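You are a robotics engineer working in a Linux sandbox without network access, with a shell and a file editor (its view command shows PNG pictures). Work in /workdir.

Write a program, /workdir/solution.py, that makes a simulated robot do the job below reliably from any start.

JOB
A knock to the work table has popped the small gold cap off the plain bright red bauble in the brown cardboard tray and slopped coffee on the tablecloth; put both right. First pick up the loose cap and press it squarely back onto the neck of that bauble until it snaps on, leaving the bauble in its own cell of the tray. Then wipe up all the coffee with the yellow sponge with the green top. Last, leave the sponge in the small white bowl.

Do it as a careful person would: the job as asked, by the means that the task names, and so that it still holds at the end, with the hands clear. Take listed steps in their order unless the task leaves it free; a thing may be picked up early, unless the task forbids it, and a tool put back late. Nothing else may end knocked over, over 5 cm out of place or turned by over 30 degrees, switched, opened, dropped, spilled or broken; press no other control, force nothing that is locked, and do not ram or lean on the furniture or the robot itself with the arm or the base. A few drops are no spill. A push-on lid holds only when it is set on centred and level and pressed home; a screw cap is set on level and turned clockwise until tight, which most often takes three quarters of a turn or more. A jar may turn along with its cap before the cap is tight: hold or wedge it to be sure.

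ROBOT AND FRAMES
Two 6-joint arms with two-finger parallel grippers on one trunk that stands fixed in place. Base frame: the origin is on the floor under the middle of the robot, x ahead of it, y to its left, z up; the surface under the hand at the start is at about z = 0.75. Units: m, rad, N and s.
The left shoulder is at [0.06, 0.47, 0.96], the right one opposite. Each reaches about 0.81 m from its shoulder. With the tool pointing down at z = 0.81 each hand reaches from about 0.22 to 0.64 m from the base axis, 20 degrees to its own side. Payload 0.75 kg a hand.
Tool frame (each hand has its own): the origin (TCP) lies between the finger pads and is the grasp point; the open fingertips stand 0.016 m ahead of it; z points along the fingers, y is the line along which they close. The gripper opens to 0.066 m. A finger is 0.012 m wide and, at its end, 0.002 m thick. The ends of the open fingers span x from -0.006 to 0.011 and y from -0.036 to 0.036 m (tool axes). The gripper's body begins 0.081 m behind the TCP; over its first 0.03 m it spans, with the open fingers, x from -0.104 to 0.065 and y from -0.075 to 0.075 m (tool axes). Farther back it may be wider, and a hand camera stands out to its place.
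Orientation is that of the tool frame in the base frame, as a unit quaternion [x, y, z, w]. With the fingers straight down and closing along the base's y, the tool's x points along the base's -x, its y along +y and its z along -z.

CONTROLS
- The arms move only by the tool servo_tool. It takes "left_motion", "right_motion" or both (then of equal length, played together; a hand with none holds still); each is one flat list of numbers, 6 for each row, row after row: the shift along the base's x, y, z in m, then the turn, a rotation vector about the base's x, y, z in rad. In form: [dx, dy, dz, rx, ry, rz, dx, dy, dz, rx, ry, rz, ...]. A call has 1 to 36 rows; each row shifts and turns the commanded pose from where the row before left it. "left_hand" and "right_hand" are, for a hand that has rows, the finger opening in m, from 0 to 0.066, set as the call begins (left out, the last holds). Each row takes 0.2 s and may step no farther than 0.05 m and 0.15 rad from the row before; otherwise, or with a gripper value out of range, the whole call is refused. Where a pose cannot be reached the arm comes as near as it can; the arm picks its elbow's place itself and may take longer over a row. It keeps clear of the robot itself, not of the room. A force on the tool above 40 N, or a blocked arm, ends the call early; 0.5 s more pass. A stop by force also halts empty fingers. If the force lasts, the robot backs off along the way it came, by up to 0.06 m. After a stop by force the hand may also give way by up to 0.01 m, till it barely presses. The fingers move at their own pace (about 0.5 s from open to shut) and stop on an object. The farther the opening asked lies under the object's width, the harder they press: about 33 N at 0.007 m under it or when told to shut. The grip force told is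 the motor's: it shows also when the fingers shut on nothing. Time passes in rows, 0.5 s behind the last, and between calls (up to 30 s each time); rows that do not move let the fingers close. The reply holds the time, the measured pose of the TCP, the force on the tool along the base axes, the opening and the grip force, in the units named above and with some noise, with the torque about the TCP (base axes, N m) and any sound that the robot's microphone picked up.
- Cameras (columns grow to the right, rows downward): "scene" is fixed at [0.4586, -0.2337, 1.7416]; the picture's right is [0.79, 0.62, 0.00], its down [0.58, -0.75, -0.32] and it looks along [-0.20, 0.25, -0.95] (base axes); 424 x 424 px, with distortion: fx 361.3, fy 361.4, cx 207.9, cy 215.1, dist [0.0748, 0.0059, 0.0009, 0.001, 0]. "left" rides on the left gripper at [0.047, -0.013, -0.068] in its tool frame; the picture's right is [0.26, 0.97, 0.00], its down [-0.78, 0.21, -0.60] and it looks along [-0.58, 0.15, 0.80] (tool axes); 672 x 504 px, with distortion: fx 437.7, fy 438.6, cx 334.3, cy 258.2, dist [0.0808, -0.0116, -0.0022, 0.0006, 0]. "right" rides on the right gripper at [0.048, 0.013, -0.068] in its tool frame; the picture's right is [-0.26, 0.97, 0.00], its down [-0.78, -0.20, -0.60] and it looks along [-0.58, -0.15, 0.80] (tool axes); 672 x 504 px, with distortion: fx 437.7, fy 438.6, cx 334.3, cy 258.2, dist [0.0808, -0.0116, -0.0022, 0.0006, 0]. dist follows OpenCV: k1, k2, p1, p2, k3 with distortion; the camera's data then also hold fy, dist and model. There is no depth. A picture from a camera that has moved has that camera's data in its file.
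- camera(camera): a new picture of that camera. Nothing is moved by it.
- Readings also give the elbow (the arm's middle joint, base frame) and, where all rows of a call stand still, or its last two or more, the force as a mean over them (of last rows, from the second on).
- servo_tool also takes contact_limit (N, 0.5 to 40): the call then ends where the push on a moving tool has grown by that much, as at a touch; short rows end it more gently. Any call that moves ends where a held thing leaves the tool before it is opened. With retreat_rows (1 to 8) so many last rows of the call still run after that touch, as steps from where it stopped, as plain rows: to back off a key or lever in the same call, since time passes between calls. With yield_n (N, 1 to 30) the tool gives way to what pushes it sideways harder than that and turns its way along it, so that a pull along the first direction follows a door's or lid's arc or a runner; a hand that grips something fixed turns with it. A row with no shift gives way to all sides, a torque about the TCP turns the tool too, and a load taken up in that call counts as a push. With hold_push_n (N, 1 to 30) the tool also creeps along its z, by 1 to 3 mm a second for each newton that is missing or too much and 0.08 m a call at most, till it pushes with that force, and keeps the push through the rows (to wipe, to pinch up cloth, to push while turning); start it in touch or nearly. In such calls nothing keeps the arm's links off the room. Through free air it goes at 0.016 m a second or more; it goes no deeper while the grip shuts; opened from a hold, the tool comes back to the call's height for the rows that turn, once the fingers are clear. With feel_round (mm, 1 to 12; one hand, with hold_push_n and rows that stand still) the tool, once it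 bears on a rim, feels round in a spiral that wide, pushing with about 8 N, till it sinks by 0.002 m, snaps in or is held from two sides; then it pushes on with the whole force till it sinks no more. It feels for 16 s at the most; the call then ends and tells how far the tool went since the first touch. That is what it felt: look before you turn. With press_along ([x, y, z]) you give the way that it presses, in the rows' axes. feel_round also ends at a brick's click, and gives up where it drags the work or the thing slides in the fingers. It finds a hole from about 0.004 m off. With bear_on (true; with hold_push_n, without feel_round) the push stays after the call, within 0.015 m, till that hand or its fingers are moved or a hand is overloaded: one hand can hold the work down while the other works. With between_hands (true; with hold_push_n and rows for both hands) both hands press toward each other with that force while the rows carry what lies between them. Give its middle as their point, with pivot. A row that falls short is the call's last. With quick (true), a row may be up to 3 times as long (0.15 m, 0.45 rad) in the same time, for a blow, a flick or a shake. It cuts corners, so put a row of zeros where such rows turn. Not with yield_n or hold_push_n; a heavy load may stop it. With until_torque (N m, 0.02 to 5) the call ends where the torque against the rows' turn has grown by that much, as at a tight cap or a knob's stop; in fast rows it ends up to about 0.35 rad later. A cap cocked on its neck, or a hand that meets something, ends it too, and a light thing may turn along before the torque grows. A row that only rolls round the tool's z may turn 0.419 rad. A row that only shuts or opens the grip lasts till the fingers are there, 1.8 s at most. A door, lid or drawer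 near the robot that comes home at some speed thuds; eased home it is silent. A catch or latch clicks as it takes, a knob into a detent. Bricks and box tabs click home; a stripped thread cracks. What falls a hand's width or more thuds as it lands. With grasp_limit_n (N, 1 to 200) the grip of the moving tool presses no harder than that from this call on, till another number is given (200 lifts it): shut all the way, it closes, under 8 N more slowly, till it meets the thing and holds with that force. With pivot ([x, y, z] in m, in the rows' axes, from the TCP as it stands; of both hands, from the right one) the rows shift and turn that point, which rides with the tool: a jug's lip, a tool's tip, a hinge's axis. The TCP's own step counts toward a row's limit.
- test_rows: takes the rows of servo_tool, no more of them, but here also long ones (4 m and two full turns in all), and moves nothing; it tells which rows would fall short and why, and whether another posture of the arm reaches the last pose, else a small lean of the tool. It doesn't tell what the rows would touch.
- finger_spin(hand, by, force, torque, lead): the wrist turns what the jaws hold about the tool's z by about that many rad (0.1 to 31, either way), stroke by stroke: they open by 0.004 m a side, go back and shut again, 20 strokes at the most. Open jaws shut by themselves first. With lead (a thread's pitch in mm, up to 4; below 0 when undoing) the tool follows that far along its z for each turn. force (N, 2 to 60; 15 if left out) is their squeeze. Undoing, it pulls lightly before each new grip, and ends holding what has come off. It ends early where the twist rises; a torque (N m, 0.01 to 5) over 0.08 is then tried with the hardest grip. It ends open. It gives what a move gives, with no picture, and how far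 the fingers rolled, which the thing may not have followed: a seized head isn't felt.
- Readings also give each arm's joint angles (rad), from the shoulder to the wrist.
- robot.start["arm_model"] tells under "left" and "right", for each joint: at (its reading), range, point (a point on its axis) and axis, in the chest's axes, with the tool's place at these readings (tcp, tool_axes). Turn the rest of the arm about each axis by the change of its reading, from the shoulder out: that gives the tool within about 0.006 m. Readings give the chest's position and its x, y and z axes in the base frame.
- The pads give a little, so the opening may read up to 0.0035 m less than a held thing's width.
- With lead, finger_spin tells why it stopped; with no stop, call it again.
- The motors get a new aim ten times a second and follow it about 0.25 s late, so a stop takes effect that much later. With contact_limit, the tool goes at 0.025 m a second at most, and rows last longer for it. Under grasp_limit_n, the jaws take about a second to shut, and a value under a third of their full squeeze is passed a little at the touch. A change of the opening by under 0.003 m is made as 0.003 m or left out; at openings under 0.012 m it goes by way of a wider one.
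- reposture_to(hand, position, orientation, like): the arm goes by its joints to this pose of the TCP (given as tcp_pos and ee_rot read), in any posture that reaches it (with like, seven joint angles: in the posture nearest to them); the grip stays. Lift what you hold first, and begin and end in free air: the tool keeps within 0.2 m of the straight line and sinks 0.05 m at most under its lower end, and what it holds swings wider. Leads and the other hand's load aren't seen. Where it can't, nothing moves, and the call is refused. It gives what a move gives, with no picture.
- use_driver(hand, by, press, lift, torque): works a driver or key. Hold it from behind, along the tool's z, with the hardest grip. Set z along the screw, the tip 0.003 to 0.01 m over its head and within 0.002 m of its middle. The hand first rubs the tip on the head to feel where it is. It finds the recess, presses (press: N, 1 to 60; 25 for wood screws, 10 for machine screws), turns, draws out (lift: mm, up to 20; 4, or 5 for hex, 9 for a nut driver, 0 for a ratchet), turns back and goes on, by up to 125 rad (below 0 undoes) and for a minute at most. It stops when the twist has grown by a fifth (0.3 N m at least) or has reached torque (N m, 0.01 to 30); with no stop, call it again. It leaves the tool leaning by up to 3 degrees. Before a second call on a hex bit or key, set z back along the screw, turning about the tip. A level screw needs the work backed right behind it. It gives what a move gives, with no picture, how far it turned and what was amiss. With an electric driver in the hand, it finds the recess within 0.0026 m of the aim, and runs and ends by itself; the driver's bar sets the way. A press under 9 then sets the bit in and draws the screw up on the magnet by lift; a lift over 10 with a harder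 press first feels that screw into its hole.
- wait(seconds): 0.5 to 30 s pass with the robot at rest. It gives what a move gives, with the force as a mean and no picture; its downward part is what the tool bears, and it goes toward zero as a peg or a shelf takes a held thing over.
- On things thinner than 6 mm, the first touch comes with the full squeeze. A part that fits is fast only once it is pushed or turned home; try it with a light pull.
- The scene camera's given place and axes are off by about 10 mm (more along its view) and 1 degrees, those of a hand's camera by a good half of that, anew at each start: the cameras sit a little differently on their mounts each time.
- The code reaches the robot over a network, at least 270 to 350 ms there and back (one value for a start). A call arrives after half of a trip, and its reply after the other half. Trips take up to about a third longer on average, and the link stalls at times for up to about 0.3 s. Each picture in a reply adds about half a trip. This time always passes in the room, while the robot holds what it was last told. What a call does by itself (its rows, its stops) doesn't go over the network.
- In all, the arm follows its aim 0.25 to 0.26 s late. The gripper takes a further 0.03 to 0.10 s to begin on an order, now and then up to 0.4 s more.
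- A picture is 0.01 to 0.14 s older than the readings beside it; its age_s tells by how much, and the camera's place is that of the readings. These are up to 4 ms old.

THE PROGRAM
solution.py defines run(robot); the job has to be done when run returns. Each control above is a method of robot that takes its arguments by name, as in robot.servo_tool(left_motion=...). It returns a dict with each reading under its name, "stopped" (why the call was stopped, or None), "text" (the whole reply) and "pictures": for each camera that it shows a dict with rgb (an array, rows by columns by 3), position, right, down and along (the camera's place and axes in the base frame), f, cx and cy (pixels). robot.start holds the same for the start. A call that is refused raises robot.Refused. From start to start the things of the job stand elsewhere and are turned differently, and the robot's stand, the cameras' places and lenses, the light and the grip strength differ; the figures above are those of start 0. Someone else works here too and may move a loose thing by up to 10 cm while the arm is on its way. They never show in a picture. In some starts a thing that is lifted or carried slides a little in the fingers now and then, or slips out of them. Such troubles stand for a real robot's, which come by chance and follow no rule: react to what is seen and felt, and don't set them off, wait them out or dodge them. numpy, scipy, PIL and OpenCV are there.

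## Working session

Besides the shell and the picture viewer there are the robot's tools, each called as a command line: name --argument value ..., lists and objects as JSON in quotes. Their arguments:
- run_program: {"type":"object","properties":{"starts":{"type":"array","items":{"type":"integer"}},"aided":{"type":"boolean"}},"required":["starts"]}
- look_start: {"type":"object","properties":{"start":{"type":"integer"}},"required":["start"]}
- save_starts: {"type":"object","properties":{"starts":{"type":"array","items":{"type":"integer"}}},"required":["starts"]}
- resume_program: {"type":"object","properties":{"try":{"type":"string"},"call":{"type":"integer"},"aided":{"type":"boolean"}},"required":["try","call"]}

Start 0 reads:
time_s: 0.0
left_tcp_pos: [0.361, 0.2117, 1.0118]
left_ee_rot: [0.0, 1.0, 0.004, -0.004]
left_force: [-0.3, -0.1, 0.4]
left_ft_torque: [0.05, 0.05, -0.03]
left_grip_width: 0.066
left_grip_force: 0.2
left_joint angles: [0.709, 0.141, 0.0, 1.553, 0.0, 1.459, 0.709]
left_elbow: [0.137, 0.404, 1.249]
right_tcp_pos: [0.3894, -0.1521, 0.9694]
right_ee_rot: [0.0, 1.0, -0.004, -0.004]
right_force: [-0.8, -0.6, 0.4]
right_ft_torque: [0.02, 0.05, 0.05]
right_grip_width: 0.066
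right_grip_force: 0.0
right_joint angles: [0.768, 0.372, 0.0, 1.363, 0.0, 1.419, 0.766]
right_elbow: [0.1778, -0.3562, 1.218]
chest position: [-0.0001, -0.0001, 0.9599]
chest axes: [[1.0, -0.0002, 0.0], [0.0002, 1.0, 0.0], [0.0, 0.0, 1.0]]
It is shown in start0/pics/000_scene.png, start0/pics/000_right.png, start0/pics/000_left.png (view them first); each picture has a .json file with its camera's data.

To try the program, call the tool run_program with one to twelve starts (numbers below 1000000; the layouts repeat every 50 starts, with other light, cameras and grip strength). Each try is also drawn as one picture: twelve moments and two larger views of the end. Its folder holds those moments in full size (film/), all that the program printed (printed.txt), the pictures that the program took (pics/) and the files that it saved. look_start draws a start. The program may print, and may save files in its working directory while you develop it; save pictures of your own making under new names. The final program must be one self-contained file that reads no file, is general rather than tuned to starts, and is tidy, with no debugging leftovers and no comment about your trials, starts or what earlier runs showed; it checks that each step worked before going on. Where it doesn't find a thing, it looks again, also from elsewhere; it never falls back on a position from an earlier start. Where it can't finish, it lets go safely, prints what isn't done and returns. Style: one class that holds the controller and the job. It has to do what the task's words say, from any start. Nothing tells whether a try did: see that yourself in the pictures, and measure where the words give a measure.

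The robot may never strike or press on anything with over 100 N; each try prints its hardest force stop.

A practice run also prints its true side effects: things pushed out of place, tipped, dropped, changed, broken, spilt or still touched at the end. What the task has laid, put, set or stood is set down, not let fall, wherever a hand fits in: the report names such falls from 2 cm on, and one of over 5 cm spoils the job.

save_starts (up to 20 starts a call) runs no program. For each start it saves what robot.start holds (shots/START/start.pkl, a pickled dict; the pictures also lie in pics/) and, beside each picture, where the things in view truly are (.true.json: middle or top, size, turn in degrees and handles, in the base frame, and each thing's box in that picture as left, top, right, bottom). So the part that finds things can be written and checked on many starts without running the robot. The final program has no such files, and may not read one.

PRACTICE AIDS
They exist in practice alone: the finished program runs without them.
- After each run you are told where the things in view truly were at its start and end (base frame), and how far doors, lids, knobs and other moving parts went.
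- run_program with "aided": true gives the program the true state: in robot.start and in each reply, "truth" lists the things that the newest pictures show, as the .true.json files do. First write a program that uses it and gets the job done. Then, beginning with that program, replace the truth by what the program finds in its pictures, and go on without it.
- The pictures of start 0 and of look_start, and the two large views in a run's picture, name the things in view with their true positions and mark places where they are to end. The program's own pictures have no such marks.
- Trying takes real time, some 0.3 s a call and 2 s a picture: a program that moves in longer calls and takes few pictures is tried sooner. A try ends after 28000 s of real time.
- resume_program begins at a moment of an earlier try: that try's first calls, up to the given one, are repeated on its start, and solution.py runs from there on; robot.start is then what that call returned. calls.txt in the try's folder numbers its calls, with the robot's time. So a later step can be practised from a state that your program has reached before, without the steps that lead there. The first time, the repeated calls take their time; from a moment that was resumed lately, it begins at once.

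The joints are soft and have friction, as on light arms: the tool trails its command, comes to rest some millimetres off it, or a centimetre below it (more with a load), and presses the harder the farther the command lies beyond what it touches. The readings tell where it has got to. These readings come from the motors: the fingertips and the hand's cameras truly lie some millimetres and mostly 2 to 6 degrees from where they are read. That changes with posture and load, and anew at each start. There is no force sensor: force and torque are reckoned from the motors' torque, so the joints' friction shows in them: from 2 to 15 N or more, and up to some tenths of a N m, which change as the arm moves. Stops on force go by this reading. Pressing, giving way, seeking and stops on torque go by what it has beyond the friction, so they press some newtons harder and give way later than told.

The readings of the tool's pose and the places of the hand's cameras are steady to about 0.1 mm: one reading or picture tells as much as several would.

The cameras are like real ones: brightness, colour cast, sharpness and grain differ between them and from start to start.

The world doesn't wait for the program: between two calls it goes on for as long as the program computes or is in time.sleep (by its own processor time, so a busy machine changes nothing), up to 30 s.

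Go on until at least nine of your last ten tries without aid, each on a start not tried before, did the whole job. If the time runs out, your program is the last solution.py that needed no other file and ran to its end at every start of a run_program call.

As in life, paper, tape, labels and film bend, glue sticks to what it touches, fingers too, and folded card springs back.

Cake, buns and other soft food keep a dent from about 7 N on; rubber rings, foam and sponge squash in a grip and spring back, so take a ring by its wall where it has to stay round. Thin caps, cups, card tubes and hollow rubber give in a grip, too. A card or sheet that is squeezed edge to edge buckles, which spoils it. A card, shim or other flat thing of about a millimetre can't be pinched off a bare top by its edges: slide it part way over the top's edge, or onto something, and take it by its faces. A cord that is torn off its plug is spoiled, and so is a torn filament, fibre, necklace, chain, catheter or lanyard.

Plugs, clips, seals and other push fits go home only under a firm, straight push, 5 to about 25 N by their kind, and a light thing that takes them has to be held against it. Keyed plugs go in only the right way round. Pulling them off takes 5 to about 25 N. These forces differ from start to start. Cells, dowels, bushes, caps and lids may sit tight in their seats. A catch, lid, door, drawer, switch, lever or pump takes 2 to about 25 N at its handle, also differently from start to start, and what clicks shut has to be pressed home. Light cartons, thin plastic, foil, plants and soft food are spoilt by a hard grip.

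```bash
cd /workdir; ls -laR . | head -50; for f in start0/pics/*.json; do echo $f; cat $f; echo; done; nproc; free -g; python3 -V; pip list 2>/dev/null
```

```text
.:
total 16
drwxr-xr-x  4 agent agent 4096 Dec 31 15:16 .
drwxr-xr-x 22 root  root  4096 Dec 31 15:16 ..
drwxr-xr-x  2 agent agent 4096 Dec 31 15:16 pics
drwxr-xr-x  3 agent agent 4096 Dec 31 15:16 start0

./pics:
total 8
drwxr-xr-x 2 agent agent 4096 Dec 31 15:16 .
drwxr-xr-x 4 agent agent 4096 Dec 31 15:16 ..

./start0:
total 12
drwxr-xr-x 3 agent agent 4096 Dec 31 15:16 .
drwxr-xr-x 4 agent agent 4096 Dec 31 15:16 ..
drwxr-xr-x 2 agent agent 4096 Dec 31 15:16 pics

./start0/pics:
total 1176
drwxr-xr-x 2 agent agent   4096 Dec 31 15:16 .
drwxr-xr-x 3 agent agent   4096 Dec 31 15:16 ..
-rw-r--r-- 1 agent agent    275 Jan  1  1970 000_left.json
-rw-r--r-- 1 agent agent 544054 Jan  1  1970 000_left.png
-rw-r--r-- 1 agent agent    279 Jan  1  1970 000_right.json
-rw-r--r-- 1 agent agent 391902 Jan  1  1970 000_right.png
-rw-r--r-- 1 agent agent    274 Jan  1  1970 000_scene.json
-rw-r--r-- 1 agent agent 244996 Jan  1  1970 000_scene.png
start0/pics/000_left.json
{"position": [0.3147, 0.1988, 1.0802], "right": [-0.2539, 0.9672, 0.0108], "down": [0.7822, 0.1987, 0.5905], "along": [0.569, 0.1584, -0.807], "f": 437.7, "cx": 334.3, "cy": 258.2, "fy": 438.6, "dist": [0.0808, -0.0116, -0.0022, 0.0006, 0], "model": "radial", "age_s": 0.126}
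start0/pics/000_right.json
{"position": [0.3422, -0.1383, 1.0371], "right": [0.2563, 0.9666, -0.0095], "down": [0.7812, -0.2014, 0.5909], "along": [0.5692, -0.1589, -0.8067], "f": 437.7, "cx": 334.3, "cy": 258.2, "fy": 438.6, "dist": [0.0808, -0.0116, -0.0022, 0.0006, 0], "model": "radial", "age_s": 0.14}
start0/pics/000_scene.json
{"position": [0.4586, -0.2337, 1.7416], "right": [0.7874, 0.6164, 0.0], "down": [0.5842, -0.7463, -0.3189], "along": [-0.1966, 0.2511, -0.9478], "f": 361.3, "cx": 207.9, "cy": 215.1, "fy": 361.4, "dist": [0.0748, 0.0059, 0.0009, 0.001, 0], "model": "radial", "age_s": 0.116}
2
               total        used        free      shared  buff/cache   available
Mem:               3           0           3           0           0           3
Swap:              0           0           0
Python 3.13.15
```

View /workdir/start0/pics/000_scene.png

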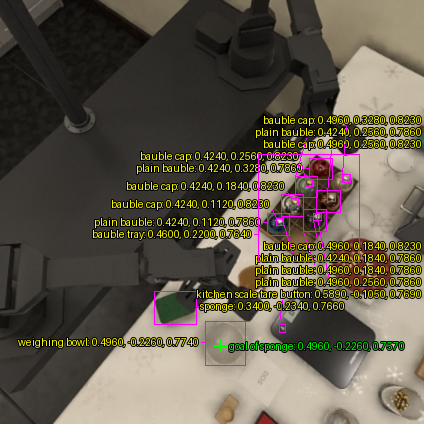

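View /workdir/start0/pics/000_right.png

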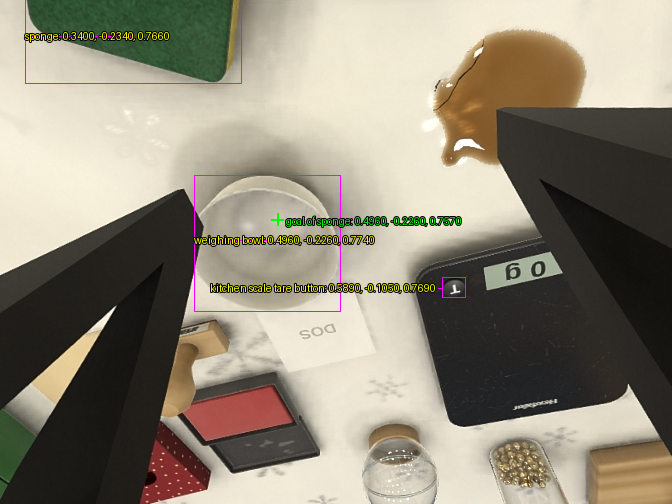

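View /workdir/start0/pics/000_left.png

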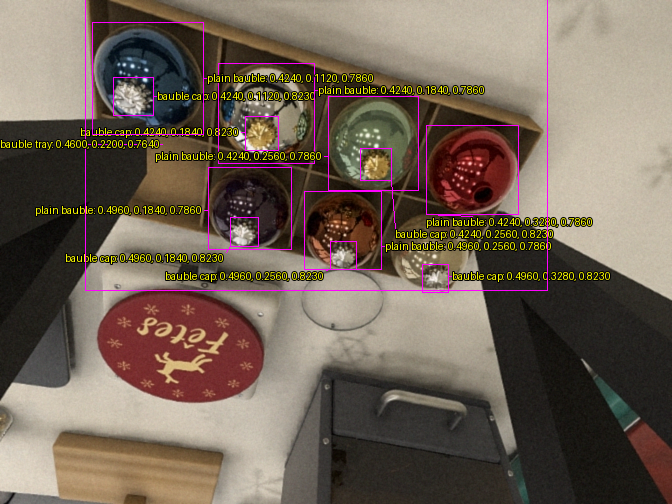

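save_starts --starts '[0,1,2,3,4,5,6,7,8,9,10,11,12,13,14,15,16,17,18,19]'

```text
shots/0: start.pkl, pics/000_scene.true.json, pics/000_right.true.json, pics/000_left.true.json
shots/1: start.pkl, pics/000_scene.true.json, pics/000_right.true.json, pics/000_left.true.json
shots/2: start.pkl, pics/000_scene.true.json, pics/000_right.true.json, pics/000_left.true.json
shots/3: start.pkl, pics/000_scene.true.json, pics/000_right.true.json, pics/000_left.true.json
shots/4: start.pkl, pics/000_scene.true.json, pics/000_right.true.json, pics/000_left.true.json
shots/5: start.pkl, pics/000_scene.true.json, pics/000_right.true.json, pics/000_left.true.json
shots/6: start.pkl, pics/000_scene.true.json, pics/000_right.true.json, pics/000_left.true.json
shots/7: start.pkl, pics/000_scene.true.json, pics/000_right.true.json, pics/000_left.true.json
shots/8: start.pkl, pics/000_scene.true.json, pics/000_right.true.json, pics/000_left.true.json
shots/9: start.pkl, pics/000_scene.true.json, pics/000_right.true.json, pics/000_left.true.json
shots/10: start.pkl, pics/000_scene.true.json, pics/000_right.true.json, pics/000_left.true.json
shots/11: start.pkl, pics/000_scene.true.json, pics/000_right.true.json, pics/000_left.true.json
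shots/12: start.pkl, pics/000_scene.true.json, pics/000_right.true.json, pics/000_left.true.json
shots/13: start.pkl, pics/000_scene.true.json, pics/000_right.true.json, pics/000_left.true.json
shots/14: start.pkl, pics/000_scene.true.json, pics/000_right.true.json, pics/000_left.true.json
shots/15: start.pkl, pics/000_scene.true.json, pics/000_right.true.json, pics/000_left.true.json
shots/16: start.pkl, pics/000_scene.true.json, pics/000_right.true.json, pics/000_left.true.json
shots/17: start.pkl, pics/000_scene.true.json, pics/000_right.true.json, pics/000_left.true.json
shots/18: start.pkl, pics/000_scene.true.json, pics/000_right.true.json, pics/000_left.true.json
shots/19: start.pkl, pics/000_scene.true.json, pics/000_right.true.json, pics/000_left.true.json
```

save_starts --starts '[20,21,22,23,24,25,26,27,28,29,30,31,32,33,34,35,36,37,38,39]'

```text
shots/20: start.pkl, pics/000_scene.true.json, pics/000_right.true.json, pics/000_left.true.json
shots/21: start.pkl, pics/000_scene.true.json, pics/000_right.true.json, pics/000_left.true.json
shots/22: start.pkl, pics/000_scene.true.json, pics/000_right.true.json, pics/000_left.true.json
shots/23: start.pkl, pics/000_scene.true.json, pics/000_right.true.json, pics/000_left.true.json
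shots/24: start.pkl, pics/000_scene.true.json, pics/000_right.true.json, pics/000_left.true.json
shots/25: start.pkl, pics/000_scene.true.json, pics/000_right.true.json, pics/000_left.true.json
shots/26: start.pkl, pics/000_scene.true.json, pics/000_right.true.json, pics/000_left.true.json
shots/27: start.pkl, pics/000_scene.true.json, pics/000_right.true.json, pics/000_left.true.json
shots/28: start.pkl, pics/000_scene.true.json, pics/000_right.true.json, pics/000_left.true.json
shots/29: start.pkl, pics/000_scene.true.json, pics/000_right.true.json, pics/000_left.true.json
shots/30: start.pkl, pics/000_scene.true.json, pics/000_right.true.json, pics/000_left.true.json
shots/31: start.pkl, pics/000_scene.true.json, pics/000_right.true.json, pics/000_left.true.json
shots/32: start.pkl, pics/000_scene.true.json, pics/000_right.true.json, pics/000_left.true.json
shots/33: start.pkl, pics/000_scene.true.json, pics/000_right.true.json, pics/000_left.true.json
shots/34: start.pkl, pics/000_scene.true.json, pics/000_right.true.json, pics/000_left.true.json
shots/35: start.pkl, pics/000_scene.true.json, pics/000_right.true.json, pics/000_left.true.json
shots/36: start.pkl, pics/000_scene.true.json, pics/000_right.true.json, pics/000_left.true.json
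shots/37: start.pkl, pics/000_scene.true.json, pics/000_right.true.json, pics/000_left.true.json
shots/38: start.pkl, pics/000_scene.true.json, pics/000_right.true.json, pics/000_left.true.json
shots/39: start.pkl, pics/000_scene.true.json, pics/000_right.true.json, pics/000_left.true.json
```

```bash
cd /workdir; ls -R shots/0; python3 -c "
import pickle,json
d=pickle.load(open('shots/0/start.pkl','rb'))
for k,v in d.items():
    if k=='pictures':
        for c,p in v.items():
            print(c,{a:(b if a!='rgb' else b.shape) for a,b in p.items()})
    else: print(k,':',v)
"; for c in scene left right; do cat shots/0/pics/000_$c.true.json; echo; done
```

```text
shots/0:
pics
start.pkl

shots/0/pics:
000_left.json
000_left.png
000_left.true.json
000_right.json
000_right.png
000_right.true.json
000_scene.json
000_scene.png
000_scene.true.json
stopped : None
text : time_s: 0.0
left_tcp_pos: [0.361, 0.2117, 1.0118]
left_ee_rot: [0.0, 1.0, 0.004, -0.004]
left_force: [-0.3, -0.1, 0.4]
left_ft_torque: [0.05, 0.05, -0.03]
left_grip_width: 0.066
left_grip_force: 0.2
left_joint angles: [0.709, 0.141, 0.0, 1.553, 0.0, 1.459, 0.709]
left_elbow: [0.137, 0.404, 1.249]
right_tcp_pos: [0.3894, -0.1521, 0.9694]
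right_ee_rot: [0.0, 1.0, -0.004, -0.004]
right_force: [-0.8, -0.6, 0.4]
right_ft_torque: [0.02, 0.05, 0.05]
right_grip_width: 0.066
right_grip_force: 0.0
right_joint angles: [0.768, 0.372, 0.0, 1.363, 0.0, 1.419, 0.766]
right_elbow: [0.1778, -0.3562, 1.218]
chest position: [-0.0001, -0.0001, 0.9599]
chest axes: [[1.0, -0.0002, 0.0], [0.0002, 1.0, 0.0], [0.0, 0.0, 1.0]]
time_s : 0.0
left_tcp_pos : [0.361, 0.2117, 1.0118]
left_ee_rot : [0.0, 1.0, 0.004, -0.004]
left_force : [-0.3, -0.1, 0.4]
left_ft_torque : [0.05, 0.05, -0.03]
left_grip_width : 0.066
left_grip_force : 0.2
left_joint angles : [0.709, 0.141, 0.0, 1.553, 0.0, 1.459, 0.709]
left_elbow : [0.137, 0.404, 1.249]
right_tcp_pos : [0.3894, -0.1521, 0.9694]
right_ee_rot : [0.0, 1.0, -0.004, -0.004]
right_force : [-0.8, -0.6, 0.4]
right_ft_torque : [0.02, 0.05, 0.05]
right_grip_width : 0.066
right_grip_force : 0.0
right_joint angles : [0.768, 0.372, 0.0, 1.363, 0.0, 1.419, 0.766]
right_elbow : [0.1778, -0.3562, 1.218]
chest position : [-0.0001, -0.0001, 0.9599]
chest axes : [[1.0, -0.0002, 0.0], [0.0002, 1.0, 0.0], [0.0, 0.0, 1.0]]
scene {'position': array([ 0.4586, -0.2337,  1.7416]), 'right': array([0.7874, 0.6164, 0.    ]), 'down': array([ 0.5842, -0.7463, -0.3189]), 'along': array([-0.1966,  0.2511, -0.9478]), 'f': 361.3, 'cx': 207.9, 'cy': 215.1, 'fy': 361.4, 'dist': array([0.0748, 0.0059, 0.0009, 0.001 , 0.    ]), 'model': 'radial', 'age_s': 0.116, 'rgb': (424, 424, 3)}
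right {'position': array([ 0.3422, -0.1383,  1.0371]), 'right': array([ 0.2563,  0.9666, -0.0095]), 'down': array([ 0.7812, -0.2014,  0.5909]), 'along': array([ 0.5692, -0.1589, -0.8067]), 'f': 437.7, 'cx': 334.3, 'cy': 258.2, 'fy': 438.6, 'dist': array([ 0.0808, -0.0116, -0.0022,  0.0006,  0.    ]), 'model': 'radial', 'age_s': 0.14, 'rgb': (504, 672, 3)}
left {'position': array([0.3147, 0.1988, 1.0802]), 'right': array([-0.2539,  0.9672,  0.0108]), 'down': array([0.7822, 0.1987, 0.5905]), 'along': array([ 0.569 ,  0.1584, -0.807 ]), 'f': 437.7, 'cx': 334.3, 'cy': 258.2, 'fy': 438.6, 'dist': array([ 0.0808, -0.0116, -0.0022,  0.0006,  0.    ]), 'model': 'radial', 'age_s': 0.126, 'rgb': (504, 672, 3)}
arm_model : {'left': {'at': [0.7093, 0.14155, 0.0, 1.55317, 0.00017, 1.45979, 0.70808], 'range': [[-3.05433, 3.05433], [-1.81514, 1.22173], [0.0, 0.0], [0.03491, 3.10669], [-3.05433, 3.05433], [-1.8326, 2.19911], [-3.05433, 3.05433]], 'point': [[0.06, 0.47, -0.048], [0.06, 0.47, 0.0], [0.06, 0.47, 0.0], [0.1368, 0.404, 0.2886], [0.2874, 0.2748, 0.2639], [0.3627, 0.2101, 0.2515], [0.3617, 0.211, 0.1468]], 'axis': [[0.0, 0.0, -1.0], [0.6513, 0.7588, 0.0], [0.0, 0.0, 0.0], [0.6513, 0.7588, 0.0], [-0.753, 0.6463, 0.1236], [0.6513, 0.7588, -0.0001], [0.0099, -0.0083, 0.9999]], 'slides': [False, False, False, False, False, False, False], 'tcp': [0.3608, 0.2118, 0.0518], 'tool_axes': [[-1.0, 0.0004, 0.0091], [0.0005, 1.0, 0.0083], [-0.0091, 0.0083, -0.9999]]}, 'right': {'at': [0.76742, 0.37141, 0.0, 1.3631, 0.00087, 1.41913, 0.7655], 'range': [[-3.05433, 3.05433], [-1.81514, 1.22173], [0.0, 0.0], [0.03491, 3.10669], [-3.05433, 3.05433], [-1.8326, 2.19911], [-3.05433, 3.05433]], 'point': [[0.06, -0.47, -0.0481], [0.06, -0.47, 0.0], [0.06, -0.47, 0.0], [0.1783, -0.3559, 0.2579], [0.3203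, -0.2189, 0.2253], [0.3913, -0.1504, 0.209], [0.3903, -0.1512, 0.1043]], 'axis': [[0.0, 0.0, 1.0], [-0.6943, 0.7197, 0.0], [0.0, 0.0, 0.0], [-0.6943, 0.7197, 0.0], [0.71, 0.685, -0.163], [-0.6942, 0.7198, 0.0008], [-0.0093, -0.0077, -0.9999]], 'slides': [False, False, False, False, False, False, False], 'tcp': [0.3895, -0.1519, 0.0093], 'tool_axes': [[-1.0, -0.001, 0.0085], [-0.0011, 1.0, -0.0077], [-0.0085, -0.0077, -0.9999]]}}
{"time_s": 0.0, "things": [{"name": "plain bauble", "centre": [0.424, 0.328, 0.786], "size": [0.06, 0.06, 0.065], "yaw": -90.0, "tilt": 0, "foot_top_z": [0.754, 0.819], "box": [309, 158, 332, 179]}, {"name": "sponge", "centre": [0.34, -0.234, 0.766], "corners": [[0.389, -0.212, 0.753], [0.338, -0.18, 0.753], [0.291, -0.256, 0.767], [0.342, -0.288, 0.753]], "top_z": 0.782, "box": [154, 291, 196, 324]}, {"name": "weighing bowl", "centre": [0.496, -0.226, 0.774], "size": [0.1, 0.098, 0.049], "yaw": 166.0, "tilt": 0, "foot_top_z": [0.75, 0.799], "box": [205, 321, 245, 365]}, {"name": "bauble cap", "centre": [0.424, 0.184, 0.823], "size": [0.016, 0.016, 0.019], "yaw": -90.0, "tilt": 0, "foot_top_z": [0.814, 0.833], "box": [291, 198, 298, 205]}, {"name": "bauble cap", "centre": [0.424, 0.256, 0.823], "size": [0.016, 0.016, 0.019], "yaw": -90.0, "tilt": 0, "foot_top_z": [0.814, 0.833], "box": [305, 179, 312, 186]}, {"name": "bauble cap", "centre": [0.424, 0.112, 0.823], "size": [0.016, 0.016, 0.019], "yaw": -90.0, "tilt": 0, "foot_top_z": [0.814, 0.833], "box": [276, 218, 283, 225]}, {"name": "bauble cap", "centre": [0.496, 0.184, 0.823], "size": [0.016, 0.016, 0.019], "yaw": -90.0, "tilt": 0, "foot_top_z": [0.814, 0.833], "box": [313, 213, 321, 220]}, {"name": "plain bauble", "centre": [0.424, 0.184, 0.786], "size": [0.06, 0.06, 0.065], "yaw": -90.0,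 "tilt": 0, "foot_top_z": [0.754, 0.819], "box": [281, 194, 303, 216]}, {"name": "bauble cap", "centre": [0.496, 0.256, 0.823], "size": [0.016, 0.016, 0.019], "yaw": -90.0, "tilt": 0, "foot_top_z": [0.814, 0.833], "box": [327, 193, 335, 201]}, {"name": "plain bauble", "centre": [0.424, 0.256, 0.786], "size": [0.06, 0.06, 0.065], "yaw": -90.0, "tilt": 0, "foot_top_z": [0.754, 0.819], "box": [295, 176, 317, 197]}, {"name": "plain bauble", "centre": [0.424, 0.112, 0.786], "size": [0.06, 0.06, 0.065], "yaw": -90.0, "tilt": 0, "foot_top_z": [0.754, 0.819], "box": [267, 213, 289, 235]}, {"name": "bauble cap", "centre": [0.496, 0.328, 0.823], "size": [0.016, 0.016, 0.019], "yaw": -90.0, "tilt": 0, "foot_top_z": [0.814, 0.833], "box": [342, 174, 350, 182]}, {"name": "plain bauble", "centre": [0.496, 0.184, 0.786], "size": [0.06, 0.06, 0.065], "yaw": -90.0, "tilt": 0, "foot_top_z": [0.754, 0.819], "box": [303, 209, 326, 231]}, {"name": "plain bauble", "centre": [0.496, 0.256, 0.786], "size": [0.06, 0.06, 0.065], "yaw": -90.0, "tilt": 0, "foot_top_z": [0.754, 0.819], "box": [316, 190, 340, 212]}, {"name": "bauble tray", "centre": [0.46, 0.22, 0.764], "size": [0.29, 0.146, 0.028], "yaw": -90.0, "tilt": 0, "foot_top_z": [0.75, 0.778], "box": [258, 154, 359, 261]}, {"name": "kitchen scale tare button", "centre": [0.589, -0.105, 0.769], "handles": [[0.589, -0.105, 0.771]], "moves": "slides", "axis": [0.0, 0.0, -1.0], "now": -0.0, "shut_open": [0.0, 0.002], "box": [279, 324, 285, 332]}]}
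{"time_s": 0.0, "things": [{"name": "plain bauble", "centre": [0.424, 0.328, 0.786], "size": [0.06, 0.06, 0.065], "yaw": -90.0, "tilt": 0, "foot_top_z": [0.754, 0.819], "box": [426, 125, 518, 214]}, {"name": "sponge", "centre": [0.34, -0.234, 0.766], "corners": [[0.389, -0.212, 0.753], [0.338, -0.18, 0.753], [0.291, -0.256, 0.767], [0.342, -0.288, 0.753]], "top_z": 0.782}, {"name": "weighing bowl", "centre": [0.496, -0.226, 0.774], "size": [0.1, 0.098, 0.049], "yaw": 166.0, "tilt": 0, "foot_top_z": [0.75, 0.799]}, {"name": "bauble cap", "centre": [0.424, 0.184, 0.823], "size": [0.016, 0.016, 0.019], "yaw": -90.0, "tilt": 0, "foot_top_z": [0.814, 0.833], "box": [245, 116, 278, 150]}, {"name": "bauble cap", "centre": [0.424, 0.256, 0.823], "size": [0.016, 0.016, 0.019], "yaw": -90.0, "tilt": 0, "foot_top_z": [0.814, 0.833], "box": [360, 148, 391, 180]}, {"name": "bauble cap", "centre": [0.424, 0.112, 0.823], "size": [0.016, 0.016, 0.019], "yaw": -90.0, "tilt": 0, "foot_top_z": [0.814, 0.833], "box": [113, 77, 153, 115]}, {"name": "bauble cap", "centre": [0.496, 0.184, 0.823], "size": [0.016, 0.016, 0.019], "yaw": -90.0, "tilt": 0, "foot_top_z": [0.814, 0.833], "box": [230, 217, 258, 246]}, {"name": "plain bauble", "centre": [0.424, 0.184, 0.786], "size": [0.06, 0.06, 0.065], "yaw": -90.0, "tilt": 0, "foot_top_z": [0.754, 0.819], "box": [218, 63, 314, 163]}, {"name": "bauble cap", "centre": [0.496, 0.256, 0.823], "size": [0.016, 0.016, 0.019], "yaw": -90.0, "tilt": 0, "foot_top_z": [0.814, 0.833], "box": [330, 241, 356, 269]}, {"name": "plain bauble", "centre": [0.424, 0.256, 0.786], "size": [0.06, 0.06, 0.065], "yaw": -90.0, "tilt": 0, "foot_top_z": [0.754, 0.819], "box": [328, 96, 418, 190]}, {"name": "plain bauble", "centre": [0.424, 0.112, 0.786], "size": [0.06, 0.06, 0.065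], "yaw": -90.0, "tilt": 0, "foot_top_z": [0.754, 0.819], "box": [92, 22, 203, 134]}, {"name": "bauble cap", "centre": [0.496, 0.328, 0.823], "size": [0.016, 0.016, 0.019], "yaw": -90.0, "tilt": 0, "foot_top_z": [0.814, 0.833], "box": [422, 264, 448, 292]}, {"name": "plain bauble", "centre": [0.496, 0.184, 0.786], "size": [0.06, 0.06, 0.065], "yaw": -90.0, "tilt": 0, "foot_top_z": [0.754, 0.819], "box": [208, 167, 291, 249]}, {"name": "plain bauble", "centre": [0.496, 0.256, 0.786], "size": [0.06, 0.06, 0.065], "yaw": -90.0, "tilt": 0, "foot_top_z": [0.754, 0.819], "box": [304, 191, 381, 269]}, {"name": "bauble tray", "centre": [0.46, 0.22, 0.764], "size": [0.29, 0.146, 0.028], "yaw": -90.0, "tilt": 0, "foot_top_z": [0.75, 0.778], "box": [85, -6, 547, 290]}, {"name": "kitchen scale tare button", "centre": [0.589, -0.105, 0.769], "handles": [[0.589, -0.105, 0.771]], "moves": "slides", "axis": [0.0, 0.0, -1.0], "now": -0.0, "shut_open": [0.0, 0.002]}]}
{"time_s": 0.0, "things": [{"name": "plain bauble", "centre": [0.424, 0.328, 0.786], "size": [0.06, 0.06, 0.065], "yaw": -90.0, "tilt": 0, "foot_top_z": [0.754, 0.819]}, {"name": "sponge", "centre": [0.34, -0.234, 0.766], "corners": [[0.389, -0.212, 0.753], [0.338, -0.18, 0.753], [0.291, -0.256, 0.767], [0.342, -0.288, 0.753]], "top_z": 0.782, "box": [25, -8, 241, 83]}, {"name": "weighing bowl", "centre": [0.496, -0.226, 0.774], "size": [0.1, 0.098, 0.049], "yaw": 166.0, "tilt": 0, "foot_top_z": [0.75, 0.799], "box": [194, 175, 340, 311]}, {"name": "bauble cap", "centre": [0.424, 0.184, 0.823], "size": [0.016, 0.016, 0.019], "yaw": -90.0, "tilt": 0, "foot_top_z": [0.814, 0.833]}, {"name": "bauble cap", "centre": [0.424, 0.256, 0.823], "size": [0.016, 0.016, 0.019], "yaw": -90.0, "tilt": 0, "foot_top_z": [0.814, 0.833]}, {"name":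 "bauble cap", "centre": [0.424, 0.112, 0.823], "size": [0.016, 0.016, 0.019], "yaw": -90.0, "tilt": 0, "foot_top_z": [0.814, 0.833]}, {"name": "bauble cap", "centre": [0.496, 0.184, 0.823], "size": [0.016, 0.016, 0.019], "yaw": -90.0, "tilt": 0, "foot_top_z": [0.814, 0.833]}, {"name": "plain bauble", "centre": [0.424, 0.184, 0.786], "size": [0.06, 0.06, 0.065], "yaw": -90.0, "tilt": 0, "foot_top_z": [0.754, 0.819]}, {"name": "bauble cap", "centre": [0.496, 0.256, 0.823], "size": [0.016, 0.016, 0.019], "yaw": -90.0, "tilt": 0, "foot_top_z": [0.814, 0.833]}, {"name": "plain bauble", "centre": [0.424, 0.256, 0.786], "size": [0.06, 0.06, 0.065], "yaw": -90.0, "tilt": 0, "foot_top_z": [0.754, 0.819]}, {"name": "plain bauble", "centre": [0.424, 0.112, 0.786], "size": [0.06, 0.06, 0.065], "yaw": -90.0, "tilt": 0, "foot_top_z": [0.754, 0.819]}, {"name": "bauble cap", "centre": [0.496, 0.328, 0.823], "size": [0.016, 0.016, 0.019], "yaw": -90.0, "tilt": 0, "foot_top_z": [0.814, 0.833]}, {"name": "plain bauble", "centre": [0.496, 0.184, 0.786], "size": [0.06, 0.06, 0.065], "yaw": -90.0, "tilt": 0, "foot_top_z": [0.754, 0.819]}, {"name": "plain bauble", "centre": [0.496, 0.256, 0.786], "size": [0.06, 0.06, 0.065], "yaw": -90.0, "tilt": 0, "foot_top_z": [0.754, 0.819]}, {"name": "bauble tray", "centre": [0.46, 0.22, 0.764], "size": [0.29, 0.146, 0.028], "yaw": -90.0, "tilt": 0, "foot_top_z": [0.75, 0.778]}, {"name": "kitchen scale tare button", "centre": [0.589, -0.105, 0.769], "handles": [[0.589, -0.105, 0.771]], "moves": "slides", "axis": [0.0, 0.0, -1.0], "now": -0.0, "shut_open": [0.0, 0.002], "box": [442, 277, 465, 297]}]}
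```

save_starts --starts '[40,41,42,43,44,45,46,47,48,49]'

```text
shots/40: start.pkl, pics/000_scene.true.json, pics/000_right.true.json, pics/000_left.true.json
shots/41: start.pkl, pics/000_scene.true.json, pics/000_right.true.json, pics/000_left.true.json
shots/42: start.pkl, pics/000_scene.true.json, pics/000_right.true.json, pics/000_left.true.json
shots/43: start.pkl, pics/000_scene.true.json, pics/000_right.true.json, pics/000_left.true.json
shots/44: start.pkl, pics/000_scene.true.json, pics/000_right.true.json, pics/000_left.true.json
shots/45: start.pkl, pics/000_scene.true.json, pics/000_right.true.json, pics/000_left.true.json
shots/46: start.pkl, pics/000_scene.true.json, pics/000_right.true.json, pics/000_left.true.json
shots/47: start.pkl, pics/000_scene.true.json, pics/000_right.true.json, pics/000_left.true.json
shots/48: start.pkl, pics/000_scene.true.json, pics/000_right.true.json, pics/000_left.true.json
shots/49: start.pkl, pics/000_scene.true.json, pics/000_right.true.json, pics/000_left.true.json
```

```bash
cd /workdir; mkdir -p tmp; cat > sheet.py <<'E'
import sys,cv2,numpy as np
def sheet(starts,out):
    rows=[]
    for s in starts:
        ims=[cv2.imread(f'shots/{s}/pics/000_{c}.png') for c in ('scene','left','right')]
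        ims[0]=cv2.resize(ims[0],(504,504),interpolation=cv2.INTER_CUBIC)
        r=np.hstack(ims); cv2.putText(r,str(s),(5,25),0,1,(0,255,255),2)
        rows.append(r)
    cv2.imwrite(out,np.vstack(rows))
if __name__=='__main__':
    sheet([int(a) for a in sys.argv[2:]],sys.argv[1])
E
python3 sheet.py tmp/a.png 0 1 2; python3 sheet.py tmp/b.png 3 4 5
```

```text
(no output)
```

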